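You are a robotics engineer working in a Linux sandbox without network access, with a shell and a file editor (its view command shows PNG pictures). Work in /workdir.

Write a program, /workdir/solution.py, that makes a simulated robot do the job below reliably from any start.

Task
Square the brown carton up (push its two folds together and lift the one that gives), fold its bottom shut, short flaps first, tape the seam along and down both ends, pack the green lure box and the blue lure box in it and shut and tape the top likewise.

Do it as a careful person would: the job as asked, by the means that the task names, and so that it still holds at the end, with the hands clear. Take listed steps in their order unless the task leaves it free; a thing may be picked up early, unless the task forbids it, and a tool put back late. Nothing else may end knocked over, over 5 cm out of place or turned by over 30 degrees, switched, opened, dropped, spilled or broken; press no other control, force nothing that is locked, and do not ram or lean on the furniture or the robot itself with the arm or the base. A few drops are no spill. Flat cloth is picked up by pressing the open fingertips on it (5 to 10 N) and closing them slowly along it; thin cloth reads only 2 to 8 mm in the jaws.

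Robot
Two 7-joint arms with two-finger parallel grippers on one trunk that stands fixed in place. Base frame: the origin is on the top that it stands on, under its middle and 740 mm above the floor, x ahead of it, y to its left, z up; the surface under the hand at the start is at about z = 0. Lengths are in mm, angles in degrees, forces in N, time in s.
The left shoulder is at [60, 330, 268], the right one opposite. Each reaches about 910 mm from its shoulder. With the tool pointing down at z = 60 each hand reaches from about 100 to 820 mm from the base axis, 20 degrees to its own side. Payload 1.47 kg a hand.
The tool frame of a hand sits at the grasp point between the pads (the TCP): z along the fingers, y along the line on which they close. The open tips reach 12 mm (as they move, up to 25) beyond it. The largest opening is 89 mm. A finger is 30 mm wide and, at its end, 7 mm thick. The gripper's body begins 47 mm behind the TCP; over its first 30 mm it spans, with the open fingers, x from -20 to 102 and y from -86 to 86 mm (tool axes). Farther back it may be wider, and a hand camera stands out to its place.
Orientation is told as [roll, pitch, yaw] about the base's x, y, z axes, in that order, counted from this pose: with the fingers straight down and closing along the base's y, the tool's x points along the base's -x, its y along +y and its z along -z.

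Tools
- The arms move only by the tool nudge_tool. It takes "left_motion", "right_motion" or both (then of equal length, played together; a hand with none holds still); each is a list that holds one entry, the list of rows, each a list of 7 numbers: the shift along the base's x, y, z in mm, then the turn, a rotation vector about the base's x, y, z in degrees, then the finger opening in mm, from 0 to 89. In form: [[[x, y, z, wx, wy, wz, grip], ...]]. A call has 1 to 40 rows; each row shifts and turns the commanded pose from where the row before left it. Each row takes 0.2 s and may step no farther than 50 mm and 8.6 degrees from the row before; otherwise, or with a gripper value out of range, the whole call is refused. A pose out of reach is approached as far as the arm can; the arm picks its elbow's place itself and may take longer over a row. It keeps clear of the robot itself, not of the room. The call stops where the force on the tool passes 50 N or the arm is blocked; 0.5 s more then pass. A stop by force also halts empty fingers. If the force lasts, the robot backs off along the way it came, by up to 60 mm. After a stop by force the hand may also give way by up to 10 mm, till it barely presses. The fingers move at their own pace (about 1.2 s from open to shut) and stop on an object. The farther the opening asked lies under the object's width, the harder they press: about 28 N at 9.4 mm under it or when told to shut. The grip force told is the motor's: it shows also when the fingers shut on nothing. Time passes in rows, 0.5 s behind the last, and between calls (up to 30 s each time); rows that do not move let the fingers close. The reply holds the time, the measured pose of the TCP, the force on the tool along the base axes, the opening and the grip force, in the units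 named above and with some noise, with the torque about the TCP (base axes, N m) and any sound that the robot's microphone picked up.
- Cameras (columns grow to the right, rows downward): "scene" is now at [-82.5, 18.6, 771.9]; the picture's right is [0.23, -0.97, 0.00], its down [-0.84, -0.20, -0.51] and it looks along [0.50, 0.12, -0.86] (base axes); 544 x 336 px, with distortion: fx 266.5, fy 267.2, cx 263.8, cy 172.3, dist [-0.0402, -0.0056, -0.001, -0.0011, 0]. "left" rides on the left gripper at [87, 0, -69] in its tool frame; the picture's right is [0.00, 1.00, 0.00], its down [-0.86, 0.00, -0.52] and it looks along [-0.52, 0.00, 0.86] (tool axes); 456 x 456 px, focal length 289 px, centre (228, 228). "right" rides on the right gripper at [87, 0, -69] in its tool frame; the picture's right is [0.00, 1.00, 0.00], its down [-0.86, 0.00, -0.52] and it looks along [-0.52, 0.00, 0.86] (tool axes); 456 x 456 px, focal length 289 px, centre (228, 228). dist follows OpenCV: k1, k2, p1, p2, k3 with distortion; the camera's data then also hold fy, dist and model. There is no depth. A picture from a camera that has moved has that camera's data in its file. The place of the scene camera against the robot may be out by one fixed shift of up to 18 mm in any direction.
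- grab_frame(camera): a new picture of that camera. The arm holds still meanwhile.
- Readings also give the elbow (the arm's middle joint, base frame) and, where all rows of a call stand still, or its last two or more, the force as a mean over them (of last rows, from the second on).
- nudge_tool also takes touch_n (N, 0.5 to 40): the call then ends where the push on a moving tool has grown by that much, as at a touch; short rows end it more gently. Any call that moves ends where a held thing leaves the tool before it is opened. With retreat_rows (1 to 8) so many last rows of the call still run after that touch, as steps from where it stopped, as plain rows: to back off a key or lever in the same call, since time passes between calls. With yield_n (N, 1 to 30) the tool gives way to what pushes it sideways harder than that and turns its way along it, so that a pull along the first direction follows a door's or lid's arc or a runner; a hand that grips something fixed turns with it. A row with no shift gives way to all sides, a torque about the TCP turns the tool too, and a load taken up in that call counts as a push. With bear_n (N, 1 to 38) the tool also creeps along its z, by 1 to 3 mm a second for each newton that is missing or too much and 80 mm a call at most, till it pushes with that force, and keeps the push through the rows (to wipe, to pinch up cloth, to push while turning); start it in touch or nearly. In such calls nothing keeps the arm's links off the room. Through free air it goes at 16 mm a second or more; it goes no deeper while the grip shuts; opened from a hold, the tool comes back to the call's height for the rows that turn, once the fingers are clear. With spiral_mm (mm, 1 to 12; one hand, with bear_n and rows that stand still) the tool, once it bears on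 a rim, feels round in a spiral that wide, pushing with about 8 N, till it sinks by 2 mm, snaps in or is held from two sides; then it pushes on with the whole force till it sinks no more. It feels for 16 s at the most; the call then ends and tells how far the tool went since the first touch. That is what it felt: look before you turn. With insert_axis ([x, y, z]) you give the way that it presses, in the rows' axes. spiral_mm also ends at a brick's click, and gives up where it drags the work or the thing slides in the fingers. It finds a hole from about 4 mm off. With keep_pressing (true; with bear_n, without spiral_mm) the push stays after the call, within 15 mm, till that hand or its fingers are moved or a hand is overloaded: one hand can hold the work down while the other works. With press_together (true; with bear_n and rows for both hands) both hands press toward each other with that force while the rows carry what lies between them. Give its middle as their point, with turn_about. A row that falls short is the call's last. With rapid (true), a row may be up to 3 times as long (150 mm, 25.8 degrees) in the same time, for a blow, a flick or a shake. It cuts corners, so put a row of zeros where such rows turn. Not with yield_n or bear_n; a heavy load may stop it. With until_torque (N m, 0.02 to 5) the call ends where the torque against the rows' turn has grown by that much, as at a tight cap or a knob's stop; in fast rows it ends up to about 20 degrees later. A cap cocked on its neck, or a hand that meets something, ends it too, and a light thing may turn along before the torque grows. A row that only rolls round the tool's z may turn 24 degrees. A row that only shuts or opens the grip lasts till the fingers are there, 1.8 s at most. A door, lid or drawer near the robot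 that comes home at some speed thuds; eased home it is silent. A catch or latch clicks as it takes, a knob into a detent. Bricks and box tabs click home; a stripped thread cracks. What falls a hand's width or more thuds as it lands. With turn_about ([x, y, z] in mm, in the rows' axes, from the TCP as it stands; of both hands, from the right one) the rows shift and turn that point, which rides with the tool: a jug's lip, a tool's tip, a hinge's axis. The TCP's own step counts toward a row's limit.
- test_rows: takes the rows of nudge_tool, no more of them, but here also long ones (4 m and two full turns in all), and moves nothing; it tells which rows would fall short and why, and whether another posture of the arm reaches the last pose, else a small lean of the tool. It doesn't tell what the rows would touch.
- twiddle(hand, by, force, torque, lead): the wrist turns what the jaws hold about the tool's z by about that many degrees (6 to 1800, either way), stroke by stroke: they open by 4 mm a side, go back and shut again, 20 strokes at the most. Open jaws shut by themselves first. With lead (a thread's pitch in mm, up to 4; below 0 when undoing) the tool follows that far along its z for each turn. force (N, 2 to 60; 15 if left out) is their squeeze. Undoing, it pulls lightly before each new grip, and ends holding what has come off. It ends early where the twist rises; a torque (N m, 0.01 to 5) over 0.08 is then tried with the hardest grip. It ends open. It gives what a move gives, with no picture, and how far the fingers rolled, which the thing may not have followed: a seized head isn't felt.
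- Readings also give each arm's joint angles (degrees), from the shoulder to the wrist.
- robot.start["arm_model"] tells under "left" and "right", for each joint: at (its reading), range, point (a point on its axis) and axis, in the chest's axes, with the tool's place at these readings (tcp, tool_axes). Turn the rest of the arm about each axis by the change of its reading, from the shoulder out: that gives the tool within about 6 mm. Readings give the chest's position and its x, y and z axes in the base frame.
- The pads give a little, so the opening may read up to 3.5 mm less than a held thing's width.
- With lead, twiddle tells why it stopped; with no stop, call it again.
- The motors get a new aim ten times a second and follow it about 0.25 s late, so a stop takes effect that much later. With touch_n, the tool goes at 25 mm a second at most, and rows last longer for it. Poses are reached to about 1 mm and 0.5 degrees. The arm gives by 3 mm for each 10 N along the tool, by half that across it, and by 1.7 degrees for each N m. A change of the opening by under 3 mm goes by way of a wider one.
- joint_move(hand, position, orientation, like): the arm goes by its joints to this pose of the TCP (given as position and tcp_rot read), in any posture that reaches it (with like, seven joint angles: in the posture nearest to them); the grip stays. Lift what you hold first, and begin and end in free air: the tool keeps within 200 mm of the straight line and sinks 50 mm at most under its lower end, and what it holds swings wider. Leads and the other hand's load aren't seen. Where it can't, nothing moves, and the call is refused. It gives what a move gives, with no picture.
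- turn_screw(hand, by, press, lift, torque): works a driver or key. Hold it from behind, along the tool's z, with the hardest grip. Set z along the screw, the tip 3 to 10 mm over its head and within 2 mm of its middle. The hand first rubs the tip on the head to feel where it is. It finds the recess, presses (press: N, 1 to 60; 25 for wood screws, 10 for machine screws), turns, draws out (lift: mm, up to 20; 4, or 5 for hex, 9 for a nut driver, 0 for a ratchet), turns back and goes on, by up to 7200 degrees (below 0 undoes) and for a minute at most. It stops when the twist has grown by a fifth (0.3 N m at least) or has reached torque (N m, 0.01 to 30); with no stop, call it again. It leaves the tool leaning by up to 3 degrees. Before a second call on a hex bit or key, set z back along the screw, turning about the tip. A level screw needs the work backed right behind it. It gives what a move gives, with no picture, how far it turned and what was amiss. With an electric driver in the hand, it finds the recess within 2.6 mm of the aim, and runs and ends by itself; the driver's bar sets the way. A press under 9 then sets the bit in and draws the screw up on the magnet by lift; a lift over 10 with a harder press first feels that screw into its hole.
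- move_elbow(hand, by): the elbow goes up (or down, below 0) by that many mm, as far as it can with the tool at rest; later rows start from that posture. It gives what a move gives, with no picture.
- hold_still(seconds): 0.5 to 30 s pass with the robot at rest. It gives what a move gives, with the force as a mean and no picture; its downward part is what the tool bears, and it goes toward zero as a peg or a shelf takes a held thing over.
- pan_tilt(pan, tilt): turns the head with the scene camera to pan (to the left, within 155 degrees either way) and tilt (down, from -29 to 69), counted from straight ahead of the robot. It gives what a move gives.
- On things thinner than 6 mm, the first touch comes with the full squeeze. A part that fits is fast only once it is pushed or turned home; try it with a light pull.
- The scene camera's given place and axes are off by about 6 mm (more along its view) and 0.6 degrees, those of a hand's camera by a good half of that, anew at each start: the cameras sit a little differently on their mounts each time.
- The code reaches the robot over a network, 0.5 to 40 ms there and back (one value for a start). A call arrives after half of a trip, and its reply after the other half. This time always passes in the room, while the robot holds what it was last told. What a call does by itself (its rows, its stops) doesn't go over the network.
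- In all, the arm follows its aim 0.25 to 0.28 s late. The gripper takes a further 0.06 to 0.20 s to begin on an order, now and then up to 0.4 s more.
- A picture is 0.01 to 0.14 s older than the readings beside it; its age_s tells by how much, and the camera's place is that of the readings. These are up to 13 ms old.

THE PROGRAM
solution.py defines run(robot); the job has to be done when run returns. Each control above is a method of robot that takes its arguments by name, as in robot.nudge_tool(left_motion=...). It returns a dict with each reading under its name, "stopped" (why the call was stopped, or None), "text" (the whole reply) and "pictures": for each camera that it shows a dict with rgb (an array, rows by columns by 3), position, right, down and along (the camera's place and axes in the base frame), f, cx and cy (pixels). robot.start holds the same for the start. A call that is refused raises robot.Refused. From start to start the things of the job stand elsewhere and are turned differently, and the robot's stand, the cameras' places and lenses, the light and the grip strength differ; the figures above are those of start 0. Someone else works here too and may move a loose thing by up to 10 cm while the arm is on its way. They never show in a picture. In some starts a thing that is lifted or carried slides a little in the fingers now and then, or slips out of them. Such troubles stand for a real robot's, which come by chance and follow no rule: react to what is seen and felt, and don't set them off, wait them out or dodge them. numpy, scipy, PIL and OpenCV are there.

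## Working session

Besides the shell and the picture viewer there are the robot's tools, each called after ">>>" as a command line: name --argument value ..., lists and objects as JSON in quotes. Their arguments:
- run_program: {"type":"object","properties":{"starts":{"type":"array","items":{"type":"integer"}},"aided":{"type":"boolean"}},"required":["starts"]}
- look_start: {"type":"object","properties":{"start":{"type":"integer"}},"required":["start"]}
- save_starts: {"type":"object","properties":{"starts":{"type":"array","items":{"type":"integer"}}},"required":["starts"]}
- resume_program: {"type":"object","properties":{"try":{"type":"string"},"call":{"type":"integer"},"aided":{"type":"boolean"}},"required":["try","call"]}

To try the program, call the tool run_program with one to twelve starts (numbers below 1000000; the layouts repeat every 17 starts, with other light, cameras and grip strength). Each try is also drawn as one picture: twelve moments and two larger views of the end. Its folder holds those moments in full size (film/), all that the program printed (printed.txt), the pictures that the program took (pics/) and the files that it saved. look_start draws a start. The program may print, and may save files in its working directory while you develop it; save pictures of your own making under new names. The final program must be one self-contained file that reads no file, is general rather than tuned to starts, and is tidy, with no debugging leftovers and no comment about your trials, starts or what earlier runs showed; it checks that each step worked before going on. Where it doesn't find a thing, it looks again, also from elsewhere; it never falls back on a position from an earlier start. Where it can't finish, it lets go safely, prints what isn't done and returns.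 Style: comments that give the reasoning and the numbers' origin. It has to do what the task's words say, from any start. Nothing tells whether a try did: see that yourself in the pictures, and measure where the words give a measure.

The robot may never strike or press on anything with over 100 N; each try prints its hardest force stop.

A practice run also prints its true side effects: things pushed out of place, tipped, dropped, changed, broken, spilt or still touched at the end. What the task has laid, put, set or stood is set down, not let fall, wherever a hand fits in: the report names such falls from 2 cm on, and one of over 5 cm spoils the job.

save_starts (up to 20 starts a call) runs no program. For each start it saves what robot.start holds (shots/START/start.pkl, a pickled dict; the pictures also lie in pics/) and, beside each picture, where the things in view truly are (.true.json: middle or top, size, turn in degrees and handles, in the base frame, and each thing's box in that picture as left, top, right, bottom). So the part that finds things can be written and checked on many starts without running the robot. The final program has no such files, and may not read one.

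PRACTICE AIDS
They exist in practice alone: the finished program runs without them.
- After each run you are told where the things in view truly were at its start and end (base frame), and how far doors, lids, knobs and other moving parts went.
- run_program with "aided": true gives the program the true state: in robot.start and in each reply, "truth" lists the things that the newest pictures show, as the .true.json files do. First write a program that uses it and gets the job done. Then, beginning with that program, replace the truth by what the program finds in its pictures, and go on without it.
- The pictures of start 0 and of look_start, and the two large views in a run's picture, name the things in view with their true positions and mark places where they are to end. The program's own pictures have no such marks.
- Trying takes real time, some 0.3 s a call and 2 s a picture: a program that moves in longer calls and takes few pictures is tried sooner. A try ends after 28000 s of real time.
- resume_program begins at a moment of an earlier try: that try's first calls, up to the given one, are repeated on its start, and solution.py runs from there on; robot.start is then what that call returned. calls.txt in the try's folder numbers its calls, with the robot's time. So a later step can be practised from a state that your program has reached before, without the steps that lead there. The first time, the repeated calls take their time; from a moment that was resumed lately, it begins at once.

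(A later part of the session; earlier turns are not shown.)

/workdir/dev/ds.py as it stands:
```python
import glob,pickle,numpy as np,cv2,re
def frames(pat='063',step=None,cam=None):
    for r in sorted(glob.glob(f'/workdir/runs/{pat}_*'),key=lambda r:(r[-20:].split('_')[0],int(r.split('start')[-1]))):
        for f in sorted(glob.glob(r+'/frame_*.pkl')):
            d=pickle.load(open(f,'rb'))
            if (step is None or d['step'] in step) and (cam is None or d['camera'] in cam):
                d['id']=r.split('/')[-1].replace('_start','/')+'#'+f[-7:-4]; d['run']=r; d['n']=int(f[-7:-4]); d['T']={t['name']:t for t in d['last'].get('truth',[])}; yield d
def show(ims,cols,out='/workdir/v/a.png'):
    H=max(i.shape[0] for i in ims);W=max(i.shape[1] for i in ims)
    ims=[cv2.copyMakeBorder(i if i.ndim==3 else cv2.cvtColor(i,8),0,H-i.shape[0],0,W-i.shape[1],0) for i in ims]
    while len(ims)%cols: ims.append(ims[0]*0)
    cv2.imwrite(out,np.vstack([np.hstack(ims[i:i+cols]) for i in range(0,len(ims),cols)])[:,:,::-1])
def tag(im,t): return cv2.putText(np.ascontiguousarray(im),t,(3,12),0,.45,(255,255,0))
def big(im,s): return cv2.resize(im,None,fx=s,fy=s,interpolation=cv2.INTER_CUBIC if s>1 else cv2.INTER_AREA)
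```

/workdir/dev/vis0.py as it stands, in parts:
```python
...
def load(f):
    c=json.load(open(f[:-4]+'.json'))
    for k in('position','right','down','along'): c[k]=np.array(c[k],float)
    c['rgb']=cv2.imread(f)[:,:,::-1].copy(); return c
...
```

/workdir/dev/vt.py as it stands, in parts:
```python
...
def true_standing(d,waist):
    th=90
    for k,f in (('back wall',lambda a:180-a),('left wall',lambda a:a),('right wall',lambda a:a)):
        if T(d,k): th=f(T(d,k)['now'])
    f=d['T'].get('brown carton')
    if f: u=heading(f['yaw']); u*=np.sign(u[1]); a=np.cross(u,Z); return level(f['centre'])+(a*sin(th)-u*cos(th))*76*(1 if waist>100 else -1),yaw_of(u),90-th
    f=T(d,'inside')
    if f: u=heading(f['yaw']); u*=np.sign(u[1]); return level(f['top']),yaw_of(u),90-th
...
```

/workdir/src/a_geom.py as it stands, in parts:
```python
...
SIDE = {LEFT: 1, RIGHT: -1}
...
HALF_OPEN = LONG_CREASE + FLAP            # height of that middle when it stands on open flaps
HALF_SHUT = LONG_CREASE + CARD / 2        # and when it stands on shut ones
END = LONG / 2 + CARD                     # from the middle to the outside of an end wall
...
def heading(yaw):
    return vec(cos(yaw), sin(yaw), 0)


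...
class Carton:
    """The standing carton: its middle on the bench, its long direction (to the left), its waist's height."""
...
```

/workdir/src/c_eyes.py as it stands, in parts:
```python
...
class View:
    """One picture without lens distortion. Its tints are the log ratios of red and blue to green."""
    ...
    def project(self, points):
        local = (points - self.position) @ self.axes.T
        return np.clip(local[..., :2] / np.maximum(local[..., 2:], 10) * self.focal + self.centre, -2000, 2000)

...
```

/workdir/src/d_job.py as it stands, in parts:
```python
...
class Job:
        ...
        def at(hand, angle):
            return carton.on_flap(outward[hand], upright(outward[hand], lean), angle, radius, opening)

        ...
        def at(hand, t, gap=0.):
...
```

>>> run_program --starts '[17,18,19,20,21,23,26,27]' --aided true

```text
start 17: the program ran to its end; ended at 878 s after 481 calls; force stops 0; side effects: none; picture: runs/066_start17/film.png
truly, at the start (base frame, mm): green lure box middle [296.0, 145.0, 16.0], turned 12.0 degrees; brown carton inside top [203.0, -73.0, 79.0], turned -3.0 degrees; blue lure box middle [223.0, 287.0, 16.0], turned 149.0 degrees; red sock middle [437.0, 363.0, 22.0]; carton leaflet middle [585.0, -163.0, 133.0], turned -86.0 degrees; blue wiping cloth middle [624.0, 318.0, 21.0]; yellow wiping cloth middle [581.0, 176.0, 22.0]; washing basket middle [622.0, 264.0, 25.0], turned -90.0 degrees; teal t-shirt middle [626.0, -580.0, 39.0]; shirt basket middle [622.0, -576.0, 35.0], turned -90.0 degrees; brown carton back bottom flap middle [350.0, -125.0, 11.0], turned to 0.0 degrees (shut 90.0, open 0.0); brown carton back top flap middle [358.0, 38.0, 11.0], turned to 0.0 degrees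 (shut 90.0, open 0.0); brown carton back wall middle [354.0, -43.0, 11.0], turned to 178.0 degrees (shut 90.0, open 0.0); red sock middle [420.0, -670.0, 24.0]; red tape gun middle [189.0, -512.0, 29.0], turned 12.0 degrees; brown carton front top flap middle [209.0, 45.0, 2.0], turned to 0.0 degrees (shut 90.0, open 0.0)
truly, at the end (base frame, mm): brown carton middle [375.0, -31.0, 45.0], turned -90.0 degrees; red tape gun middle [192.0, -519.0, 29.0], turned 10.0 degrees; red sock middle [437.0, 363.0, 22.0]; red sock middle [420.0, -670.0, 24.0]; teal t-shirt middle [626.0, -580.0, 39.0]; shirt basket middle [622.0, -576.0, 35.0], turned -90.0 degrees
truly, parts that move: brown carton back bottom flap turns from 90 (shut) to 0 (open) degrees: 0 at the start, 0 to 90.3 on the way, 90 at the end; brown carton back top flap turns from 90 (shut) to 0 (open) degrees: 0 at the start, -0.4 to 90.3 on the way, 90 at the end; brown carton back wall turns from 90 (shut) to 0 (open) degrees: 178 at the start, 48.7 to 178 on the way, 91.8 at the end; brown carton front top flap turns from 90 (shut) to 0 (open) degrees: 0 at the start, -4.6 to 90.3 on the way, 90 at the end; brown carton front bottom flap turns from 90 (shut) to 0 (open) degrees: 0 at the start, 0 to 90.3 on the way, 90 at the end; brown carton left bottom flap turns from 90 (shut) to 0 (open) degrees: 0 at the start, -5.9 to 145.2 on the way, 89.7 at the end; brown carton left wall turns from 90 (shut) to 0 (open) degrees: 2 at the start, 2 to 131.3 on the way, 88.2 at the end; brown carton left top flap turns from 90 (shut) to 0 (open) degrees: 0 at the start, 0 to 95.9 on the way, 89.7 at the end
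The carton is packed and taped.

start 18: the program ran to its end; ended at 196 s after 111 calls; force stops 0; side effects: none; picture: runs/066_start18/film.png
truly, at the start (base frame, mm): green lure box middle [79.0, 181.0, 16.0], turned 120.0 degrees; brown carton inside top [190.0, -74.0, 79.0], turned -63.0 degrees; blue lure box middle [270.0, 210.0, 16.0], turned -160.0 degrees; carton leaflet middle [569.0, -143.0, 133.0], turned -90.0 degrees; red sock middle [437.0, 363.0, 22.0]; brown carton right top flap middle [377.0, -186.0, 4.0], turned to -0.0 degrees (shut 90.0, open 0.0); teal t-shirt middle [626.0, -580.0, 39.0]; shirt basket middle [622.0, -576.0, 35.0], turned -90.0 degrees; brown carton back top flap middle [364.0, -153.0, 11.0], turned to 0.0 degrees (shut 90.0, open 0.0); blue wiping cloth middle [624.0, 318.0, 21.0]; brown carton back wall middle [292.0, -190.0, 11.0], turned to 178.0 degrees (shut 90.0, open 0.0); yellow wiping cloth middle [581.0, 176.0, 22.0]; washing basket middle [622.0, 264.0, 25.0], turned -90.0 degrees; brown carton back bottom flap middle [220.0, -227.0, 11.0], turned to 0.0 degrees (shut 90.0, open 0.0); red tape gun middle [214.0, -524.0, 29.0], turned 13.0 degrees; red sock middle [420.0, -670.0, 24.0]
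truly, at the end (base frame, mm): brown carton middle [334.0, 4.0, 2.0], turned -104.0 degrees; green lure box middle [79.0, 181.0, 16.0], turned 120.0 degrees; brown carton inside top [297.0, 13.0, 79.0], turned -104.0 degrees; blue lure box middle [267.0, 316.0, 16.0], turned -150.0 degrees; red tape gun middle [214.0, -524.0, 29.0], turned 13.0 degrees; red sock middle [437.0, 363.0, 22.0]; red sock middle [420.0, -670.0, 24.0]; teal t-shirt middle [626.0, -580.0, 39.0]; brown carton back top flap middle [389.0, -111.0, 118.0], turned to 0.0 degrees (shut 90.0, open 0.0); brown carton right wall middle [296.0, -152.0, 59.0], turned to 48.7 degrees (shut 90.0, open 0.0); shirt basket middle [622.0, -576.0, 35.0], turned -90.0 degrees; brown carton back wall middle [310.0, -92.0, 118.0], turned to 131.3 degrees (shut 90.0, open 0.0)
truly, parts that move: brown carton right top flap turns from 90 (shut) to 0 (open) degrees: -0 at the start, -0 to -0 on the way, -0 at the end; brown carton back top flap turns from 90 (shut) to 0 (open) degrees: 0 at the start, 0 to 0 on the way, 0 at the end; brown carton back wall turns from 90 (shut) to 0 (open) degrees: 178 at the start, 75.6 to 178 on the way, 131.3 at the end; brown carton back bottom flap turns from 90 (shut) to 0 (open) degrees: 0 at the start, 0 to 1.9 on the way, 1.5 at the end; brown carton front bottom flap turns from 90 (shut) to 0 (open) degrees: 0 at the start, 0 to 1.2 on the way, 1.2 at the end; brown carton left bottom flap turns from 90 (shut) to 0 (open) degrees: 0 at the start, -1.2 to 3.1 on the way, -1.2 at the end; brown carton left wall turns from 90 (shut) to 0 (open) degrees: 2 at the start, 2 to 104.4 on the way, 48.7 at the end; brown carton front top flap turns from 90 (shut) to 0 (open) degrees: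 0 at the start, 0 to 0.9 on the way, 0.9 at the end
Could not stand it bottom up: the flap is not in the fingers.
Could not stand it bottom up: the left hand cannot reach [206.  72. 159.].
Could not stand it bottom up: the left hand cannot reach [206.  71. 159.].
Could not stand it bottom up: the left hand cannot reach [206.  71. 159.].
Could not stand it bottom up: the left hand cannot reach [206.  72. 159.].
Not done: stand it bottom up; set it square; fold the short bottom flaps; fold the long bottom flaps; tape the bottom; turn the carton over; pack the green lure box; pack the blue lure box; fold the top; tape the top; put the tape gun back

start 19: the program ran to its end; ended at 1212 s after 696 calls; force stops 0; side effects: none; picture: runs/066_start19/film.png
truly, at the start (base frame, mm): green lure box middle [273.0, 93.0, 16.0], turned -157.0 degrees; brown carton inside top [87.0, -77.0, 79.0], turned -90.0 degrees; blue lure box middle [276.0, 251.0, 16.0], turned -31.0 degrees; yellow wiping cloth middle [581.0, 176.0, 22.0]; red sock middle [437.0, 363.0, 22.0]; washing basket middle [622.0, 264.0, 25.0], turned -90.0 degrees; carton leaflet middle [620.0, -151.0, 133.0], turned -90.0 degrees; blue wiping cloth middle [623.0, 319.0, 21.0]; brown carton back top flap middle [206.0, -227.0, 11.0], turned to 0.0 degrees (shut 90.0, open 0.0); brown carton front top flap middle [206.0, -77.0, 2.0], turned to 0.0 degrees (shut 90.0, open 0.0); brown carton left top flap middle [202.0, -42.0, 8.0], turned to 0.0 degrees (shut 90.0, open 0.0); brown carton back wall middle [125.0, -227.0, 11.0], turned to 178.0 degrees (shut 90.0, open 0.0); brown carton left wall middle [125.0, -42.0, 8.0], turned to 2.0 degrees (shut 90.0, open 0.0)
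truly, at the end (base frame, mm): brown carton middle [372.0, -23.0, 45.0], turned -90.0 degrees; green lure box middle [293.0, -32.0, 23.0], turned -61.0 degrees; blue lure box middle [296.0, -35.0, 55.0], turned -60.0 degrees; red tape gun middle [273.0, -505.0, 29.0], turned 14.0 degrees; red sock middle [437.0, 363.0, 22.0]; red sock middle [421.0, -670.0, 24.0]; teal t-shirt middle [626.0, -579.0, 39.0]; shirt basket middle [622.0, -576.0, 35.0], turned -90.0 degrees
truly, parts that move: brown carton back top flap turns from 90 (shut) to 0 (open) degrees: 0 at the start, 0 to 90.3 on the way, 89.7 at the end; brown carton front top flap turns from 90 (shut) to 0 (open) degrees: 0 at the start, -3 to 90.3 on the way, 89.8 at the end; brown carton left top flap turns from 90 (shut) to 0 (open) degrees: 0 at the start, 0 to 95.5 on the way, 89.7 at the end; brown carton back wall turns from 90 (shut) to 0 (open) degrees: 178 at the start, 48.8 to 178 on the way, 92.1 at the end; brown carton left wall turns from 90 (shut) to 0 (open) degrees: 2 at the start, 2 to 131.2 on the way, 87.9 at the end; brown carton right top flap turns from 90 (shut) to 0 (open) degrees: -0 at the start, -0.1 to 90 on the way, 89.7 at the end; brown carton left bottom flap turns from 90 (shut) to 0 (open) degrees: 0 at the start, -5.8 to 146.3 on the way, 89.7 at the end; brown carton front bottom flap turns from 90 (shut) to 0 (open) degrees: 0 at the start, 0 to 90.3 on the way, 90 at the end
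Could not tape the top: the tape did not run from end to end.
Could not tape the top: the tape did not run from end to end.
Could not tape the top: the tape did not run from end to end.
Could not tape the top: the tape did not run from end to end.
Could not tape the top: the tape did not run from end to end.
Not done: tape the top; put the tape gun back

start 20: the program ran to its end; ended at 840 s after 478 calls; force stops 0; side effects: none; picture: runs/066_start20/film.png
truly, at the start (base frame, mm): green lure box middle [201.0, 44.0, 16.0], turned -157.0 degrees; brown carton inside top [87.0, -140.0, 79.0], turned -102.0 degrees; blue lure box middle [188.0, 212.0, 16.0], turned 109.0 degrees; carton leaflet middle [550.0, -220.0, 133.0], turned -93.0 degrees; yellow wiping cloth middle [581.0, 126.0, 22.0]; brown carton front top flap middle [203.0, -165.0, 2.0], turned to 0.0 degrees (shut 90.0, open 0.0); red sock middle [437.0, 313.0, 22.0]; brown carton left top flap middle [206.0, -130.0, 8.0], turned to 0.0 degrees (shut 90.0, open 0.0); brown carton back top flap middle [172.0, -312.0, 11.0], turned to 0.0 degrees (shut 90.0, open 0.0); washing basket middle [622.0, 214.0, 25.0], turned -90.0 degrees; brown carton left wall middle [130.0, -114.0, 8.0], turned to 2.0 degrees (shut 90.0, open 0.0); blue wiping cloth middle [623.0, 269.0, 21.0]; brown carton back wall middle [92.0, -295.0, 11.0], turned to 178.0 degrees (shut 90.0, open 0.0); red tape gun middle [239.0, -555.0, 29.0], turned 17.0 degrees
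truly, at the end (base frame, mm): brown carton middle [366.0, -29.0, 45.0], turned -91.0 degrees; red tape gun middle [240.0, -558.0, 29.0], turned 16.0 degrees; red sock middle [437.0, 313.0, 22.0]; red sock middle [421.0, -720.0, 24.0]; carton leaflet middle [550.0, -220.0, 133.0], turned -93.0 degrees; teal t-shirt middle [626.0, -629.0, 39.0]
truly, parts that move: brown carton front top flap turns from 90 (shut) to 0 (open) degrees: 0 at the start, -3.4 to 90.3 on the way, 90 at the end; brown carton left top flap turns from 90 (shut) to 0 (open) degrees: 0 at the start, 0 to 94.6 on the way, 89.7 at the end; brown carton back top flap turns from 90 (shut) to 0 (open) degrees: 0 at the start, -0.5 to 90.3 on the way, 90 at the end; brown carton left wall turns from 90 (shut) to 0 (open) degrees: 2 at the start, 2 to 131.6 on the way, 87.4 at the end; brown carton back wall turns from 90 (shut) to 0 (open) degrees: 178 at the start, 48.4 to 178 on the way, 92.6 at the end; brown carton left bottom flap turns from 90 (shut) to 0 (open) degrees: 0 at the start, -6 to 145.9 on the way, 89.7 at the end; brown carton front bottom flap turns from 90 (shut) to 0 (open) degrees: 0 at the start, 0 to 90.3 on the way, 90 at the end; brown carton back bottom flap turns from 90 (shut) to 0 (open) degrees: 0 at the start, 0 to 90.3 on the way, 90 at the end
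The carton is packed and taped.

start 21: the program ran to its end; ended at 216 s after 129 calls; force stops 0; side effects: none; picture: runs/066_start21/film.png
truly, at the start (base frame, mm): green lure box middle [215.0, 125.0, 16.0], turned -12.0 degrees; brown carton inside top [177.0, -76.0, 79.0], turned -80.0 degrees; blue lure box middle [106.0, 224.0, 16.0], turned 7.0 degrees; carton leaflet middle [551.0, -158.0, 133.0], turned -83.0 degrees; red sock middle [437.0, 363.0, 22.0]; brown carton front top flap middle [294.0, -56.0, 2.0], turned to 0.0 degrees (shut 90.0, open 0.0); brown carton left top flap middle [284.0, -22.0, 8.0], turned to 0.0 degrees (shut 90.0, open 0.0); yellow wiping cloth middle [581.0, 176.0, 22.0]; brown carton back top flap middle [319.0, -203.0, 11.0], turned to 0.0 degrees (shut 90.0, open 0.0); brown carton left wall middle [208.0, -35.0, 8.0], turned to 2.0 degrees (shut 90.0, open 0.0); washing basket middle [622.0, 264.0, 25.0], turned -90.0 degrees; blue wiping cloth middle [623.0, 319.0, 21.0]; brown carton back wall middle [239.0, -217.0, 11.0], turned to 178.0 degrees (shut 90.0, open 0.0); brown carton left bottom flap middle [131.0, -48.0, 8.0], turned to 0.0 degrees (shut 90.0, open 0.0); brown carton front bottom flap middle [133.0, -83.0, 2.0], turned to 0.0 degrees (shut 90.0, open 0.0); brown carton back bottom flap middle [159.0, -231.0, 11.0], turned to 0.0 degrees (shut 90.0, open 0.0)
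truly, at the end (base frame, mm): green lure box middle [72.0, 121.0, 16.0], turned 0.0 degrees; brown carton inside top [303.0, 49.0, 79.0], turned -107.0 degrees; blue lure box middle [106.0, 224.0, 16.0], turned 7.0 degrees; red tape gun middle [222.0, -504.0, 29.0], turned 16.0 degrees; red sock middle [437.0, 363.0, 22.0]; red sock middle [421.0, -670.0, 24.0]; teal t-shirt middle [626.0, -579.0, 39.0]; shirt basket middle [622.0, -576.0, 35.0], turned -90.0 degrees; brown carton right top flap middle [360.0, -153.0, 40.0], turned to -0.0 degrees (shut 90.0, open 0.0); brown carton left bottom flap middle [278.0, 105.0, 43.0], turned to 0.1 degrees (shut 90.0, open 0.0)
truly, parts that move: brown carton front top flap turns from 90 (shut) to 0 (open) degrees: 0 at the start, 0 to 0.1 on the way, 0.1 at the end; brown carton left top flap turns from 90 (shut) to 0 (open) degrees: 0 at the start, 0 to 0.4 on the way, 0.3 at the end; brown carton back top flap turns from 90 (shut) to 0 (open) degrees: 0 at the start, 0 to 0 on the way, 0 at the end; brown carton left wall turns from 90 (shut) to 0 (open) degrees: 2 at the start, 2 to 112.9 on the way, 30.5 at the end; brown carton back wall turns from 90 (shut) to 0 (open) degrees: 178 at the start, 67.1 to 178 on the way, 149.5 at the end; brown carton left bottom flap turns from 90 (shut) to 0 (open) degrees: 0 at the start, 0 to 0.4 on the way, 0.1 at the end; brown carton front bottom flap turns from 90 (shut) to 0 (open) degrees: 0 at the start, 0 to 0.4 on the way, 0.4 at the end; brown carton back bottom flap turns from 90 (shut) to 0 (open) degrees: 0 at the start, 0 to 2.8 on the way, 1.3 at the end
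Could not stand it bottom up: the flap is not in the fingers.
Could not stand it bottom up: the left hand cannot reach [207.  97. 136.].
Could not stand it bottom up: the left hand cannot reach [207.  97. 135.].
Could not stand it bottom up: the left hand cannot reach [207.  97. 135.].
Could not stand it bottom up: the left hand cannot reach [207.  97. 135.].
Not done: stand it bottom up; set it square; fold the short bottom flaps; fold the long bottom flaps; tape the bottom; turn the carton over; pack the green lure box; pack the blue lure box; fold the top; tape the top; put the tape gun back

start 23: the program ran to its end; ended at 209 s after 121 calls; force stops 0; side effects: none; picture: runs/066_start23/film.png
truly, at the start (base frame, mm): green lure box middle [229.0, 78.0, 16.0], turned -177.0 degrees; brown carton inside top [194.0, -87.0, 79.0], turned -88.0 degrees; blue lure box middle [218.0, 293.0, 16.0], turned -147.0 degrees; carton leaflet middle [576.0, -157.0, 133.0], turned -81.0 degrees; red sock middle [437.0, 363.0, 22.0]; yellow wiping cloth middle [581.0, 176.0, 22.0]; washing basket middle [622.0, 264.0, 25.0], turned -90.0 degrees; blue wiping cloth middle [624.0, 318.0, 21.0]; brown carton back top flap middle [318.0, -232.0, 11.0], turned to 0.0 degrees (shut 90.0, open 0.0); brown carton front top flap middle [312.0, -82.0, 2.0], turned to 0.0 degrees (shut 90.0, open 0.0); brown carton left top flap middle [307.0, -47.0, 8.0], turned to 0.0 degrees (shut 90.0, open 0.0); brown carton back wall middle [237.0, -236.0, 11.0], turned to 178.0 degrees (shut 90.0, open 0.0); brown carton left wall middle [229.0, -51.0, 8.0], turned to 2.0 degrees (shut 90.0, open 0.0); brown carton back bottom flap middle [156.0, -239.0,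 11.0], turned to 0.0 degrees (shut 90.0, open 0.0); brown carton front bottom flap middle [149.0, -89.0, 2.0], turned to 0.0 degrees (shut 90.0, open 0.0); brown carton left bottom flap middle [152.0, -54.0, 8.0], turned to 0.0 degrees (shut 90.0, open 0.0)
truly, at the end (base frame, mm): green lure box middle [73.0, 105.0, 16.0], turned -179.0 degrees; brown carton inside top [321.0, 53.0, 79.0], turned -109.0 degrees; blue lure box middle [218.0, 293.0, 16.0], turned -147.0 degrees; red tape gun middle [183.0, -488.0, 29.0], turned -12.0 degrees; red sock middle [437.0, 363.0, 22.0]; red sock middle [420.0, -670.0, 24.0]; teal t-shirt middle [626.0, -580.0, 39.0]; shirt basket middle [622.0, -576.0, 35.0], turned -90.0 degrees; brown carton left bottom flap middle [298.0, 107.0, 39.0], turned to 0.5 degrees (shut 90.0, open 0.0); brown carton right top flap middle [371.0, -153.0, 36.0], turned to -0.0 degrees (shut 90.0, open 0.0)
truly, parts that move: brown carton back top flap turns from 90 (shut) to 0 (open) degrees: 0 at the start, 0 to 0 on the way, 0 at the end; brown carton front top flap turns from 90 (shut) to 0 (open) degrees: 0 at the start, 0 to 0.2 on the way, 0.2 at the end; brown carton left top flap turns from 90 (shut) to 0 (open) degrees: 0 at the start, 0 to 0 on the way, 0 at the end; brown carton back wall turns from 90 (shut) to 0 (open) degrees: 178 at the start, 71.7 to 178 on the way, 152.9 at the end; brown carton left wall turns from 90 (shut) to 0 (open) degrees: 2 at the start, 2 to 108.3 on the way, 27.1 at the end; brown carton back bottom flap turns from 90 (shut) to 0 (open) degrees: 0 at the start, 0 to 2.4 on the way, 1.5 at the end; brown carton front bottom flap turns from 90 (shut) to 0 (open) degrees: 0 at the start, 0 to 0.3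 on the way, 0.3 at the end; brown carton left bottom flap turns from 90 (shut) to 0 (open) degrees: 0 at the start, 0 to 0.6 on the way, 0.5 at the end
Could not slide the carton into place and set the head camera: the green lure box is not in the fingers.
Could not stand it bottom up: the flap is not in the fingers.
Could not stand it bottom up: the left hand cannot reach [223.  99. 128.].
Could not stand it bottom up: the left hand cannot reach [223.  99. 128.].
Could not stand it bottom up: the left hand cannot reach [223.  99. 128.].
Could not stand it bottom up: the left hand cannot reach [223.  99. 128.].
Not done: stand it bottom up; set it square; fold the short bottom flaps; fold the long bottom flaps; tape the bottom; turn the carton over; pack the green lure box; pack the blue lure box; fold the top; tape the top; put the tape gun back

start 26: the program ran to its end; ended at 1059 s after 599 calls; force stops 0; side effects: none; picture: runs/066_start26/film.png
truly, at the start (base frame, mm): green lure box middle [262.0, 151.0, 16.0], turned 1.0 degrees; brown carton inside top [112.0, -154.0, 79.0], turned -100.0 degrees; blue lure box middle [255.0, 330.0, 16.0], turned -124.0 degrees; carton leaflet middle [574.0, -167.0, 133.0], turned -93.0 degrees; red sock middle [437.0, 363.0, 22.0]; yellow wiping cloth middle [581.0, 176.0, 22.0]; brown carton left top flap middle [231.0, -140.0, 8.0], turned to 0.0 degrees (shut 90.0, open 0.0); brown carton front top flap middle [228.0, -175.0, 2.0], turned to 0.0 degrees (shut 90.0, open 0.0); washing basket middle [622.0, 264.0, 25.0], turned -90.0 degrees; blue wiping cloth middle [623.0, 319.0, 21.0]; brown carton left wall middle [154.0, -126.0, 8.0], turned to 2.0 degrees (shut 90.0, open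 0.0); brown carton back top flap middle [202.0, -323.0, 11.0], turned to 0.0 degrees (shut 90.0, open 0.0); brown carton left bottom flap middle [78.0, -112.0, 8.0], turned to 0.0 degrees (shut 90.0, open 0.0); brown carton back wall middle [122.0, -308.0, 11.0], turned to 178.0 degrees (shut 90.0, open 0.0); brown carton front bottom flap middle [68.0, -146.0, 2.0], turned to 0.0 degrees (shut 90.0, open 0.0)
truly, at the end (base frame, mm): brown carton middle [380.0, -27.0, 45.0], turned -90.0 degrees; red tape gun middle [192.0, -516.0, 29.0], turned -5.0 degrees; red sock middle [437.0, 363.0, 22.0]; red sock middle [421.0, -670.0, 24.0]; teal t-shirt middle [626.0, -579.0, 39.0]; shirt basket middle [622.0, -576.0, 35.0], turned -90.0 degrees
truly, parts that move: brown carton left top flap turns from 90 (shut) to 0 (open) degrees: 0 at the start, 0 to 95.3 on the way, 89.7 at the end; brown carton front top flap turns from 90 (shut) to 0 (open) degrees: 0 at the start, -4.8 to 90.3 on the way, 89.9 at the end; brown carton left wall turns from 90 (shut) to 0 (open) degrees: 2 at the start, 2 to 131.1 on the way, 87.4 at the end; brown carton back top flap turns from 90 (shut) to 0 (open) degrees: 0 at the start, -0.1 to 90.3 on the way, 90 at the end; brown carton left bottom flap turns from 90 (shut) to 0 (open) degrees: 0 at the start, -5.8 to 145.1 on the way, 89.7 at the end; brown carton back wall turns from 90 (shut) to 0 (open) degrees: 178 at the start, 48.8 to 178 on the way, 92.6 at the end; brown carton front bottom flap turns from 90 (shut) to 0 (open) degrees: 0 at the start, 0 to 90.3 on the way, 90 at the end; brown carton back bottom flap turns from 90 (shut) to 0 (open) degrees: 0 at the start, 0 to 90.3 on the way, 90 at the end
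Could not tape the top: the tape did not run from end to end.
Could not tape the top: the tape did not run from end to end.
The carton is packed and taped.

start 27: the program ran to its end; ended at 958 s after 565 calls; force stops 0; side effects: none; picture: runs/066_start27/film.png
truly, at the start (base frame, mm): green lure box middle [239.0, 184.0, 16.0], turned 12.0 degrees; brown carton inside top [93.0, -15.0, 79.0], turned -86.0 degrees; blue lure box middle [215.0, 334.0, 16.0], turned 152.0 degrees; carton leaflet middle [584.0, -113.0, 133.0], turned -91.0 degrees; teal t-shirt middle [626.0, -530.0, 39.0]; shirt basket middle [622.0, -526.0, 35.0], turned -90.0 degrees; red sock middle [420.0, -620.0, 24.0]; red tape gun middle [187.0, -471.0, 29.0], turned 7.0 degrees; brown carton back top flap middle [221.0, -156.0, 11.0], turned to 0.0 degrees (shut 90.0, open 0.0)
truly, at the end (base frame, mm): brown carton middle [369.0, -27.0, 45.0], turned -90.0 degrees; red tape gun middle [268.0, -508.0, 29.0], turned 13.0 degrees; red sock middle [437.0, 413.0, 22.0]; red sock middle [420.0, -620.0, 24.0]; teal t-shirt middle [626.0, -530.0, 39.0]; shirt basket middle [622.0, -526.0, 35.0], turned -90.0 degrees
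truly, parts that move: brown carton back top flap turns from 90 (shut) to 0 (open) degrees: 0 at the start, 0 to 90.3 on the way, 90 at the end; brown carton front top flap turns from 90 (shut) to 0 (open) degrees: 0 at the start, -0.8 to 90.3 on the way, 90 at the end; brown carton left top flap turns from 90 (shut) to 0 (open) degrees: 0 at the start, 0 to 96.7 on the way, 89.7 at the end; brown carton back wall turns from 90 (shut) to 0 (open) degrees: 178 at the start, 49.2 to 178 on the way, 91.9 at the end; brown carton left wall turns from 90 (shut) to 0 (open) degrees: 2 at the start, 2 to 130.8 on the way, 88.1 at the end; brown carton back bottom flap turns from 90 (shut) to 0 (open) degrees: 0 at the start, 0 to 90.3 on the way, 90 at the end; brown carton front bottom flap turns from 90 (shut) to 0 (open) degrees: 0 at the start, 0 to 90.3 on the way, 90 at the end; brown carton left bottom flap turns from 90 (shut) to 0 (open) degrees: 0 at the start, -6 to 146.3 on the way, 89.7 at the end
Could not put the tape gun back: the tape gun is not where it was.
Could not put the tape gun back: the tape gun is not where it was.
Could not put the tape gun back: the tape gun is not where it was.
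Could not put the tape gun back: the tape gun is not where it was.
Could not put the tape gun back: the tape gun is not where it was.
Not done: put the tape gun back
```

```bash
cd /workdir/dev; cat > sp.py <<'E'
# sp.py run n1 n2 ... [scale cols]: show frames
import sys; from ds import *
import os
S=float(os.environ.get('S',1)); C=int(os.environ.get('C',3))
ims=[]
for a in sys.argv[1:]:
    r,ns=a.split('#'); b,s=r.split('/')
    for n in ns.split(','):
        d=pickle.load(open(f'/workdir/runs/{b}_start{s}/frame_{int(n):03d}.pkl','rb')); im=d['pic']['rgb']
        if d['camera']=='scene' and os.environ.get('CROP'): im=im[40:290,130:430]
        ims.append(tag(big(np.clip(im*1.25,0,255).astype(np.uint8),S),f'{r}#{n}'))
show(ims,min(C,len(ims)))
E
grep -n "pic right\|pic left" ../runs/066_start20/log.txt | cut -c1-30 | tr '\n' ' '; grep "=====" ../runs/066_start20/log.txt | awk '{print $2,$NF}' | tr '\n' ';'
```

```text
5:#4 8s pic right blue@[188,21 14:#9 13s pic right blue@[188, 17:#12 20s pic right blue@[188 32:#20 30s pic right blue@[188 66:#46 71s pic left blue@[188, 68:#48 76s pic left blue@[188, 90:#59 92s pic right blue@[188 215:#154 330s pic right blue@[ 217:#155 330s pic right blue@[ 219:#156 330s pic right blue@[ 223:#159 334s pic right blue@[ 233:#168 345s pic right blue@[ 238:#172 352s pic right blue@[ 243:#176 357s pic right blue@[ 262:#193 385s pic right bbf:90 284:#214 417s pic right bbf:90 320:#249 476s pic right bbf:90 330:#258 494s pic right blue@[ 339:#263 499s pic left bbf:90. 342:#266 506s pic right bbf:90 395:#308 565s pic left bbf:90. 406:#318 583s pic left bbf:90. 418:#325 595s pic right bbf:90 429:#335 613s pic right bbf:90 465:#365 673s pic right blue@[ 467:#366 673s pic right blue@[ 471:#369 680s pic right blue@[ 476:#373 685s pic right blue@[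 495:#390 711s pic right bbf:90 515:#409 740s pic right bbf:90 548:#441 796s pic right blue@[ 558:#450 813s pic right blue@[ 567:#455 818s pic left brown@[ 570:#458 823s pic right brown@ 573:#460 825s pic right brown@ 575:#461 825s pic right brown@ 577:#462 825s pic right brown@ 581:#465 829s pic right brown@ 591:#474 840s pic right brown@ 0 0;1 13;2 51;3 99;4 114;5 131;6 141;7 151;8 267;9 303;10 319;11 337;12 362;13 459;end 474;
```

```bash
cd /workdir/dev; python3 sp.py 066/20#9,12,263,266,455,458
```

```text
(no output)
```

View /workdir/v/a.png

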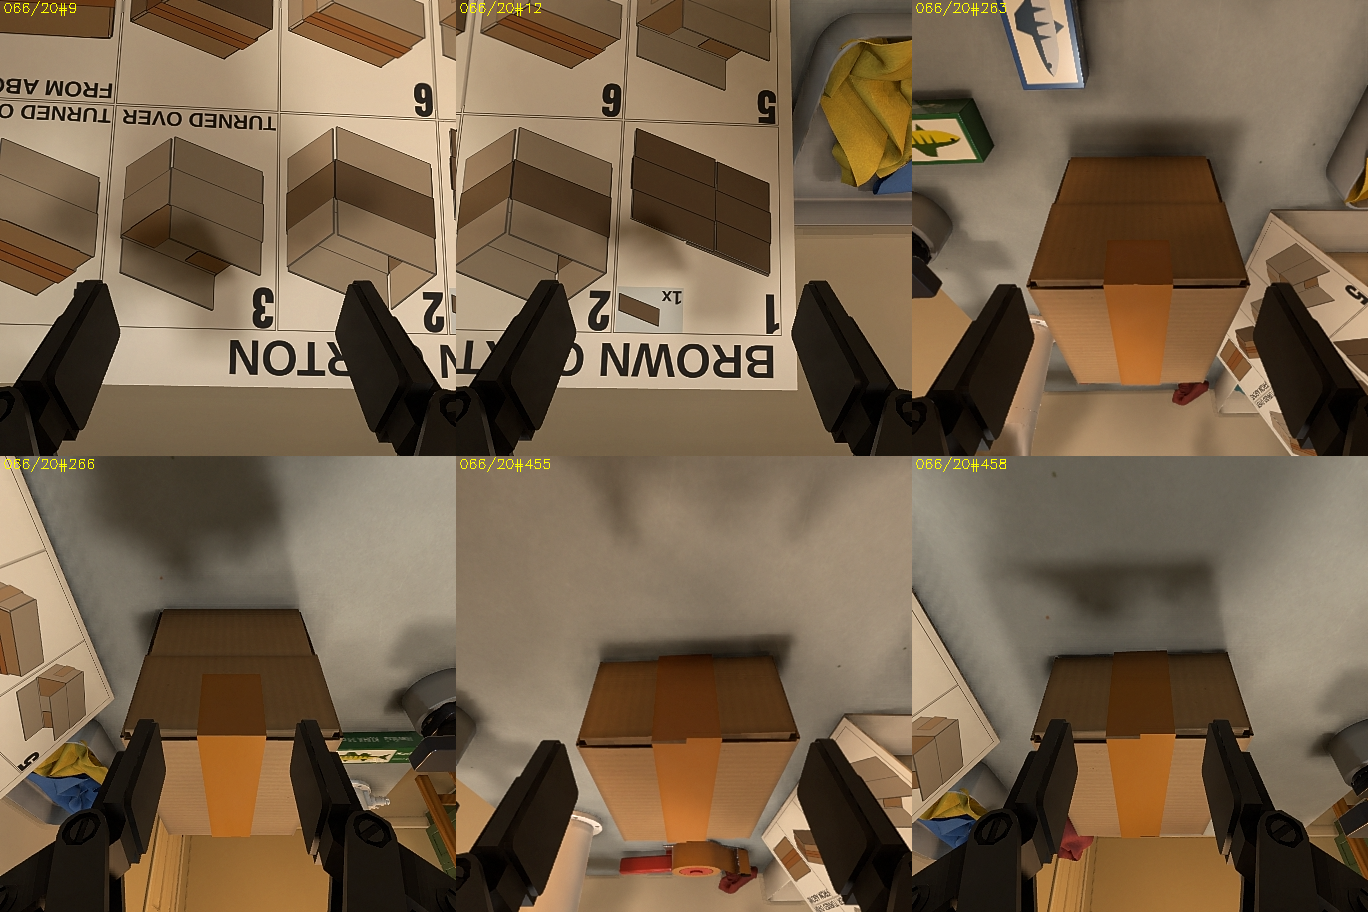

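```bash
cd /workdir/dev; python3 - <<'E'
from ds import *
ims=[]
for s in (17,19,27,26):
    f=sorted(glob.glob(f'/workdir/runs/066_start{s}/frame_*.pkl'))
    for n in (9,12):
        pass
    for x in f[:8]:
        d=pickle.load(open(x,'rb'))
        if d['camera']=='right' and int(x[-7:-4])>5 and d['step']==0: ims.append(tag(np.ascontiguousarray(d['pic']['rgb'][:230][::-1,::-1]),str(s)))
show(ims,3)
E
```

```text
(no output)
```

View /workdir/v/a.png

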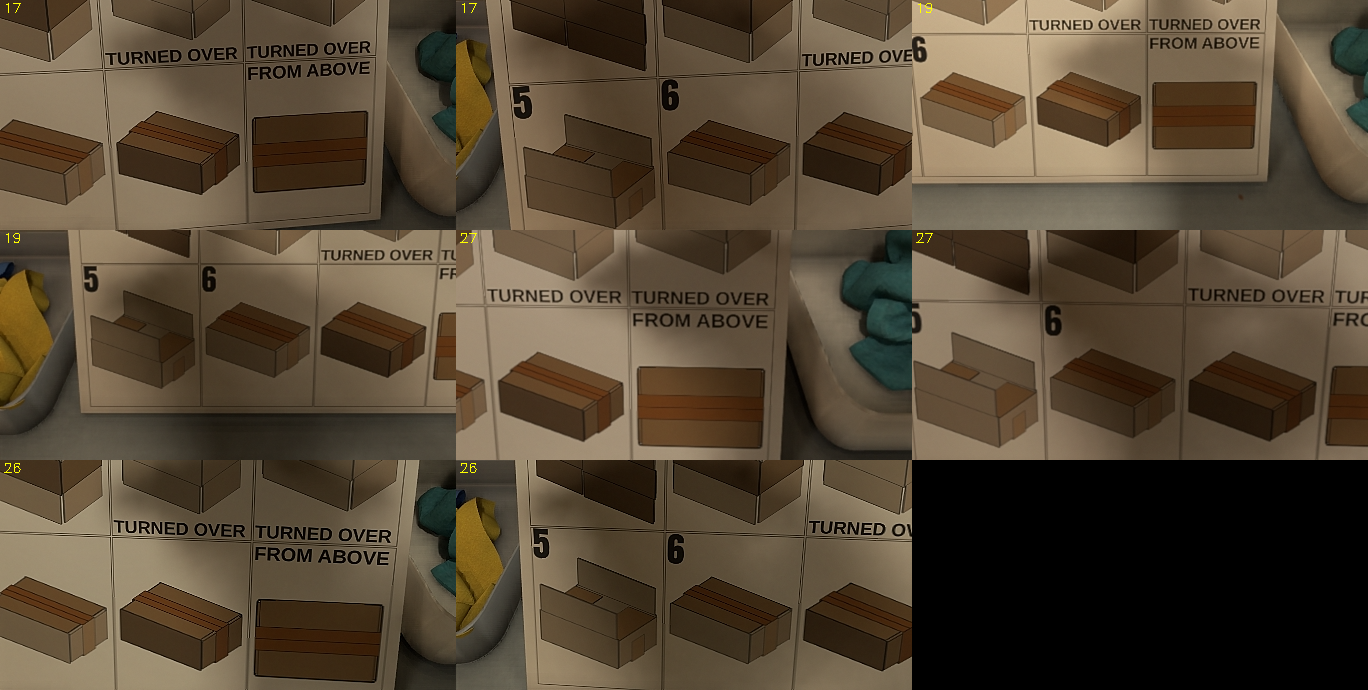

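```bash
cd /workdir/dev; cat > tails.py <<'E'
from vt import *
import sys
pat=sys.argv[1]; ims=[]
for d in frames(pat,step=(7,12),cam=['left','right']):
    f=d['T'].get('brown carton'); p=d['pic']
    if not f or abs(p['along'][1])<.6 or len(d['load']['right']): continue
    waist=HALF_OPEN if f['centre'][2]>100 else HALF_SHUT
    m,yaw,sk=true_standing(d,waist); c=Carton(m,heading(yaw),waist); side=SIDE[d['camera']]
    v=View(p); 
    g=np.array([[c.at(a,side*END,c.top-z) for a in np.arange(-45,46,1.)] for z in np.arange(-10,92,1.)])
    px=(v.project(g)*2-.5).astype(np.float32)
    im=cv2.remap(p['rgb'],px,None,cv2.INTER_LINEAR).astype(float); im=np.clip(im*200/np.percentile(im[20:,:,0],95),0,255).astype(np.uint8)
    im=big(im,1.4)
    for z in range(0,91,10): im[int((z+10)*1.4):int((z+10)*1.4)+1,:14 if z==50 else 6]=(0,255,255)
    ims.append(tag(im,d['id'][4:].split('#')[0]+d['camera'][0].upper()+('b' if waist>100 else 't')))
show(ims,8)
E
python3 tails.py 066
```

```text
(no output)
```

View /workdir/v/a.png

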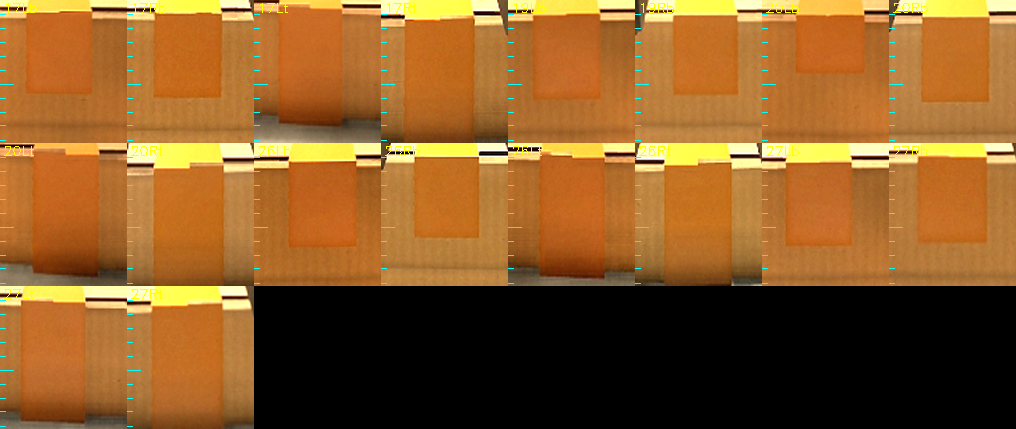

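```bash
cd /workdir; sed -n '/^#214 /,/^#228 /p' runs/066_start20/log.txt | cut -c1-100 | tail -n +3; echo; awk '/^===== 12/{n++} n==1' runs/066_start19/log.txt | awk '/held_gun/{n++} n==3' | cut -c1-100 | head -36;  awk '/^===== 12/{n++} n==2' runs/066_start19/log.txt | awk '/held_gun/{n++} n==2' | cut -c1-100 | head -36
```

```text
#215 422s nudge R [304 141 313] F[ 0.  -0.1 -3.5] w22.0 g28   
#216 423s nudge R [303 141 313] F[ 0.5 -1.2 -3.4] w22.0 g28   
#217 424s nudge R [304 135 313] F[ 0.3  0.5 -4.5] w22.0 g28   
#218 426s nudge R [305 132 313] F[-0.1 -0.6 -4.2] w22.0 g27   
#219 427s nudge R [305 128 314] F[-0.3  1.  -4.3] w22.0 g28   
#220 428s nudge R [304 125 313] F[ 0.1  4.6 -4.4] w22.0 g28   
#221 430s nudge R [305 125 327] F[ 0.1  3.4 -4.4] w22.0 g28   
#222 431s nudge R [306 125 342] F[-0.1  3.9 -3.3] w22.0 g28  rip  
#223 435s nudge R [302 -21 358] F[ 0.2  0.2 -4. ] w22.0 g28   
#224 436s nudge R [303 -20 353] F[-0.5  0.9 -4.1] w22.0 g28   
#225 438s nudge R [302 -20 350] F[ 0.1  0.5 -0.6] w22.0 g28   
#226 439s nudge R [303 -20 349] F[ 0.1 -0.6  4.1] w22.0 g27  rip  
#227 441s nudge R [302 -62 348] F[0.  1.  2.9] w22.0 g28  rip  
#228 443s nudge R [ 302 -101  348] F[-0.1  1.3  3.7] w22.0 g28  rip  

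   > held_gun (45.49 [-50.9 -17.   31.5])
#389 728s nudge R [295 141 240] F[ 0.4  1.3 -4. ] w22.3 g28   
#390 729s nudge R [295 140 240] F[ 0.8  0.3 -4.2] w22.3 g28   
#391 731s nudge R [296 135 240] F[ 0.4 -0.3 -3.8] w22.3 g28   
#392 732s nudge R [296 130 241] F[-0.7  3.4 -2.8] w22.3 g28   
#393 733s nudge R [295 128 241] F[-1.2  3.9 -3.4] w22.3 g28  rip  
#394 734s nudge R [296 126 242] F[ 0.2  4.5 -3.9] w22.3 g28   
#395 735s nudge R [295 125 241] F[-0.5  4.8 -3.5] w22.3 g27   
#396 736s nudge R [295 124 241] F[ 0.   5.8 -4.2] w22.3 g28   
#397 738s nudge R [295 124 255] F[ 0.   5.2 -3.6] w22.4 g28  snap rip  
#398 740s nudge R [294 124 270] F[-0.9  5.2 -3.9] w22.4 g29  rip  
#399 744s nudge R [297 -23 284] F[ 0.4  0.3 -4.6] w21.9 g28  rip  
#400 745s nudge R [298 -24 281] F[-1.1 -1.1 -0.4] w21.9 g28   
#401 746s nudge R [298 -24 280] F[-1.1 -1.8  2.8] w21.9 g28   
#402 748s nudge R [298 -64 280] F[0.1 0.  3.7] w21.9 g28  rip  
#403 751s nudge R [ 298 -103  280] F[-0.6  0.4  2.7] w21.9 g28  rip rip  
#404 753s nudge R [ 299 -144  280] F[0.  0.1 3.6] w21.9 g27  rip  
#405 755s nudge R [ 300 -184  280] F[-0.1  0.   2.5] w21.9 g28  rip  
#406 758s nudge R [ 300 -223  280] F[-0.4  1.2  3.2] w21.9 g28  rip  
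#407 760s nudge R [ 300 -295  226] F[ 0.4  0.5 -3.2] w21.9 g27   
#408 762s nudge R [ 300 -291  226] F[-0.6 -0.3 -4.7] w21.9 g28   
#409 763s nudge R [ 301 -288  225] F[ 0.7 -1.7 -4. ] w21.9 g28   
#410 764s nudge R [ 301 -285  226] F[ 0.2 -2.9 -3.5] w21.9 g28   
#411 765s nudge R [ 301 -284  226] F[-0.1 -3.1 -3.9] w21.9 g28   
#412 766s nudge R [ 302 -283  226] F[-1.3 -4.7 -4.3] w21.9 g28  rip  
#413 768s nudge R [ 302 -283  212] F[ 0.  -4.5 -3.6] w21.9 g27   
#414 770s nudge R [ 302 -283  198] F[ 0.7 -5.4 -4.2] w21.9 g28  rip snap rip  
#415 772s nudge R [ 301 -401  349] F[-0.7 -0.3 -3.8] w21.9 g28  snap  
#416 774s nudge L [236 -18 189] F[ 0.5 -0.4  0. ] w89.1   
#417 777s joint L [301 446 330] F[ 0.3 -0.4  0. ] w89.1 q[ 32 -56 -33 133 -27  96   8]   
TROUBLE the tape did not run from end to end ["('tape the top', lambda: self.tape(HALF_SHUT)), ('put
#418 777s pic scene blue@[298,-40,55]y-59t0 brown@[374,-28,45]y-90t90 green@[295,-37,23]y-61t0 redt@
#419 777s pic right blue@[298,-40,55]y-59t0 brown@[374,-28,45]y-90t90 green@[295,-37,23]y-61t0 redt@
   > held_gun (45.41 [-50.1 -17.   31.5])
#450 825s nudge R [294 143 239] F[ 0.4  0.5 -4.8] w21.8 g28   
#451 827s nudge R [294 143 239] F[ 0.1 -0.4 -5.4] w21.8 g28   
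#452 828s nudge R [294 138 238] F[ 0.6 -0.3 -3.4] w21.8 g28   
#453 830s nudge R [295 133 239] F[ 1.1  0.9 -3.8] w21.8 g28   
#454 831s nudge R [295 130 239] F[-0.3  3.6 -3.9] w21.8 g28   
#455 832s nudge R [294 129 240] F[ 0.3  3.5 -4.8] w21.8 g28   
#456 833s nudge R [294 128 240] F[ 0.6  3.  -4.2] w21.8 g27   
#457 834s nudge R [294 126 240] F[-0.7  5.7 -3.3] w21.8 g28  rip  
#458 836s nudge R [294 125 255] F[ 0.6  4.5 -4.5] w21.8 g27  snap rip  
#459 838s nudge R [294 125 269] F[-0.6  5.  -4.7] w21.8 g28  rip  
#460 841s nudge R [297 -18 283] F[ 0.  -0.5 -3.7] w21.8 g27  rip  
#461 843s nudge R [297 -17 282] F[0.1 0.4 0.3] w21.8 g28   
#462 844s nudge R [297 -17 281] F[ 1.1 -0.3  3.7] w21.8 g28   
#463 846s nudge R [296 -58 281] F[-0.8  0.   1.1] w21.8 g29  rip  
#464 849s nudge R [298 -97 280] F[-0.4  1.2  3.2] w21.8 g28  rip  
#465 851s nudge R [ 297 -138  280] F[0.5 0.8 3.9] w21.8 g28  rip  
#466 852s nudge R [ 297 -138  281] F[ 0.1 -0.3  2.7] w21.8 g28   
#467 854s nudge R [ 296 -177  281] F[0.  0.7 2. ] w21.8 g28  rip rip  
#468 857s nudge R [ 297 -217  281] F[1.2 1.1 2. ] w21.8 g28  rip  
#469 860s nudge R [ 297 -290  225] F[-0.9 -1.1 -4.4] w21.8 g28   
#470 861s nudge R [ 297 -287  225] F[-0.1 -1.7 -5.3] w21.8 g28   
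#471 862s nudge R [ 298 -285  226] F[ 0.7 -3.7 -4.2] w21.8 g28  rip  
#472 863s nudge R [ 298 -284  226] F[-0.3 -4.9 -3. ] w21.8 g28  rip  
#473 864s nudge R [ 298 -283  226] F[ 0.5 -5.9 -3.5] w22.5 g28   
#474 866s nudge R [ 299 -283  212] F[ 0.4 -5.9 -3. ] w22.5 g28   
#475 867s nudge R [ 299 -283  198] F[ 0.3 -6.2 -3.2] w22.5 g28  rip snap rip  
#476 870s nudge R [ 297 -396  348] F[-0.5  1.  -5. ] w21.8 g27  snap  
#477 872s nudge L [236 -13 188] F[ 0.4  0.3 -1.1] w88.9   
#478 874s joint L [301 446 331] F[ 0.1 -0.2  0. ] w88.9 q[ 32 -56 -33 133 -27  96   7]   
TROUBLE the tape did not run from end to end ["('tape the top', lambda: self.tape(HALF_SHUT)), ('put
#479 874s pic scene blue@[298,-40,55]y-59t0 brown@[374,-28,45]y-89t90 btf:89.9 green@[295,-37,23]y-6
#480 874s pic right blue@[298,-40,55]y-59t0 brown@[374,-28,45]y-89t90 btf:89.9 green@[295,-37,23]y-6
```

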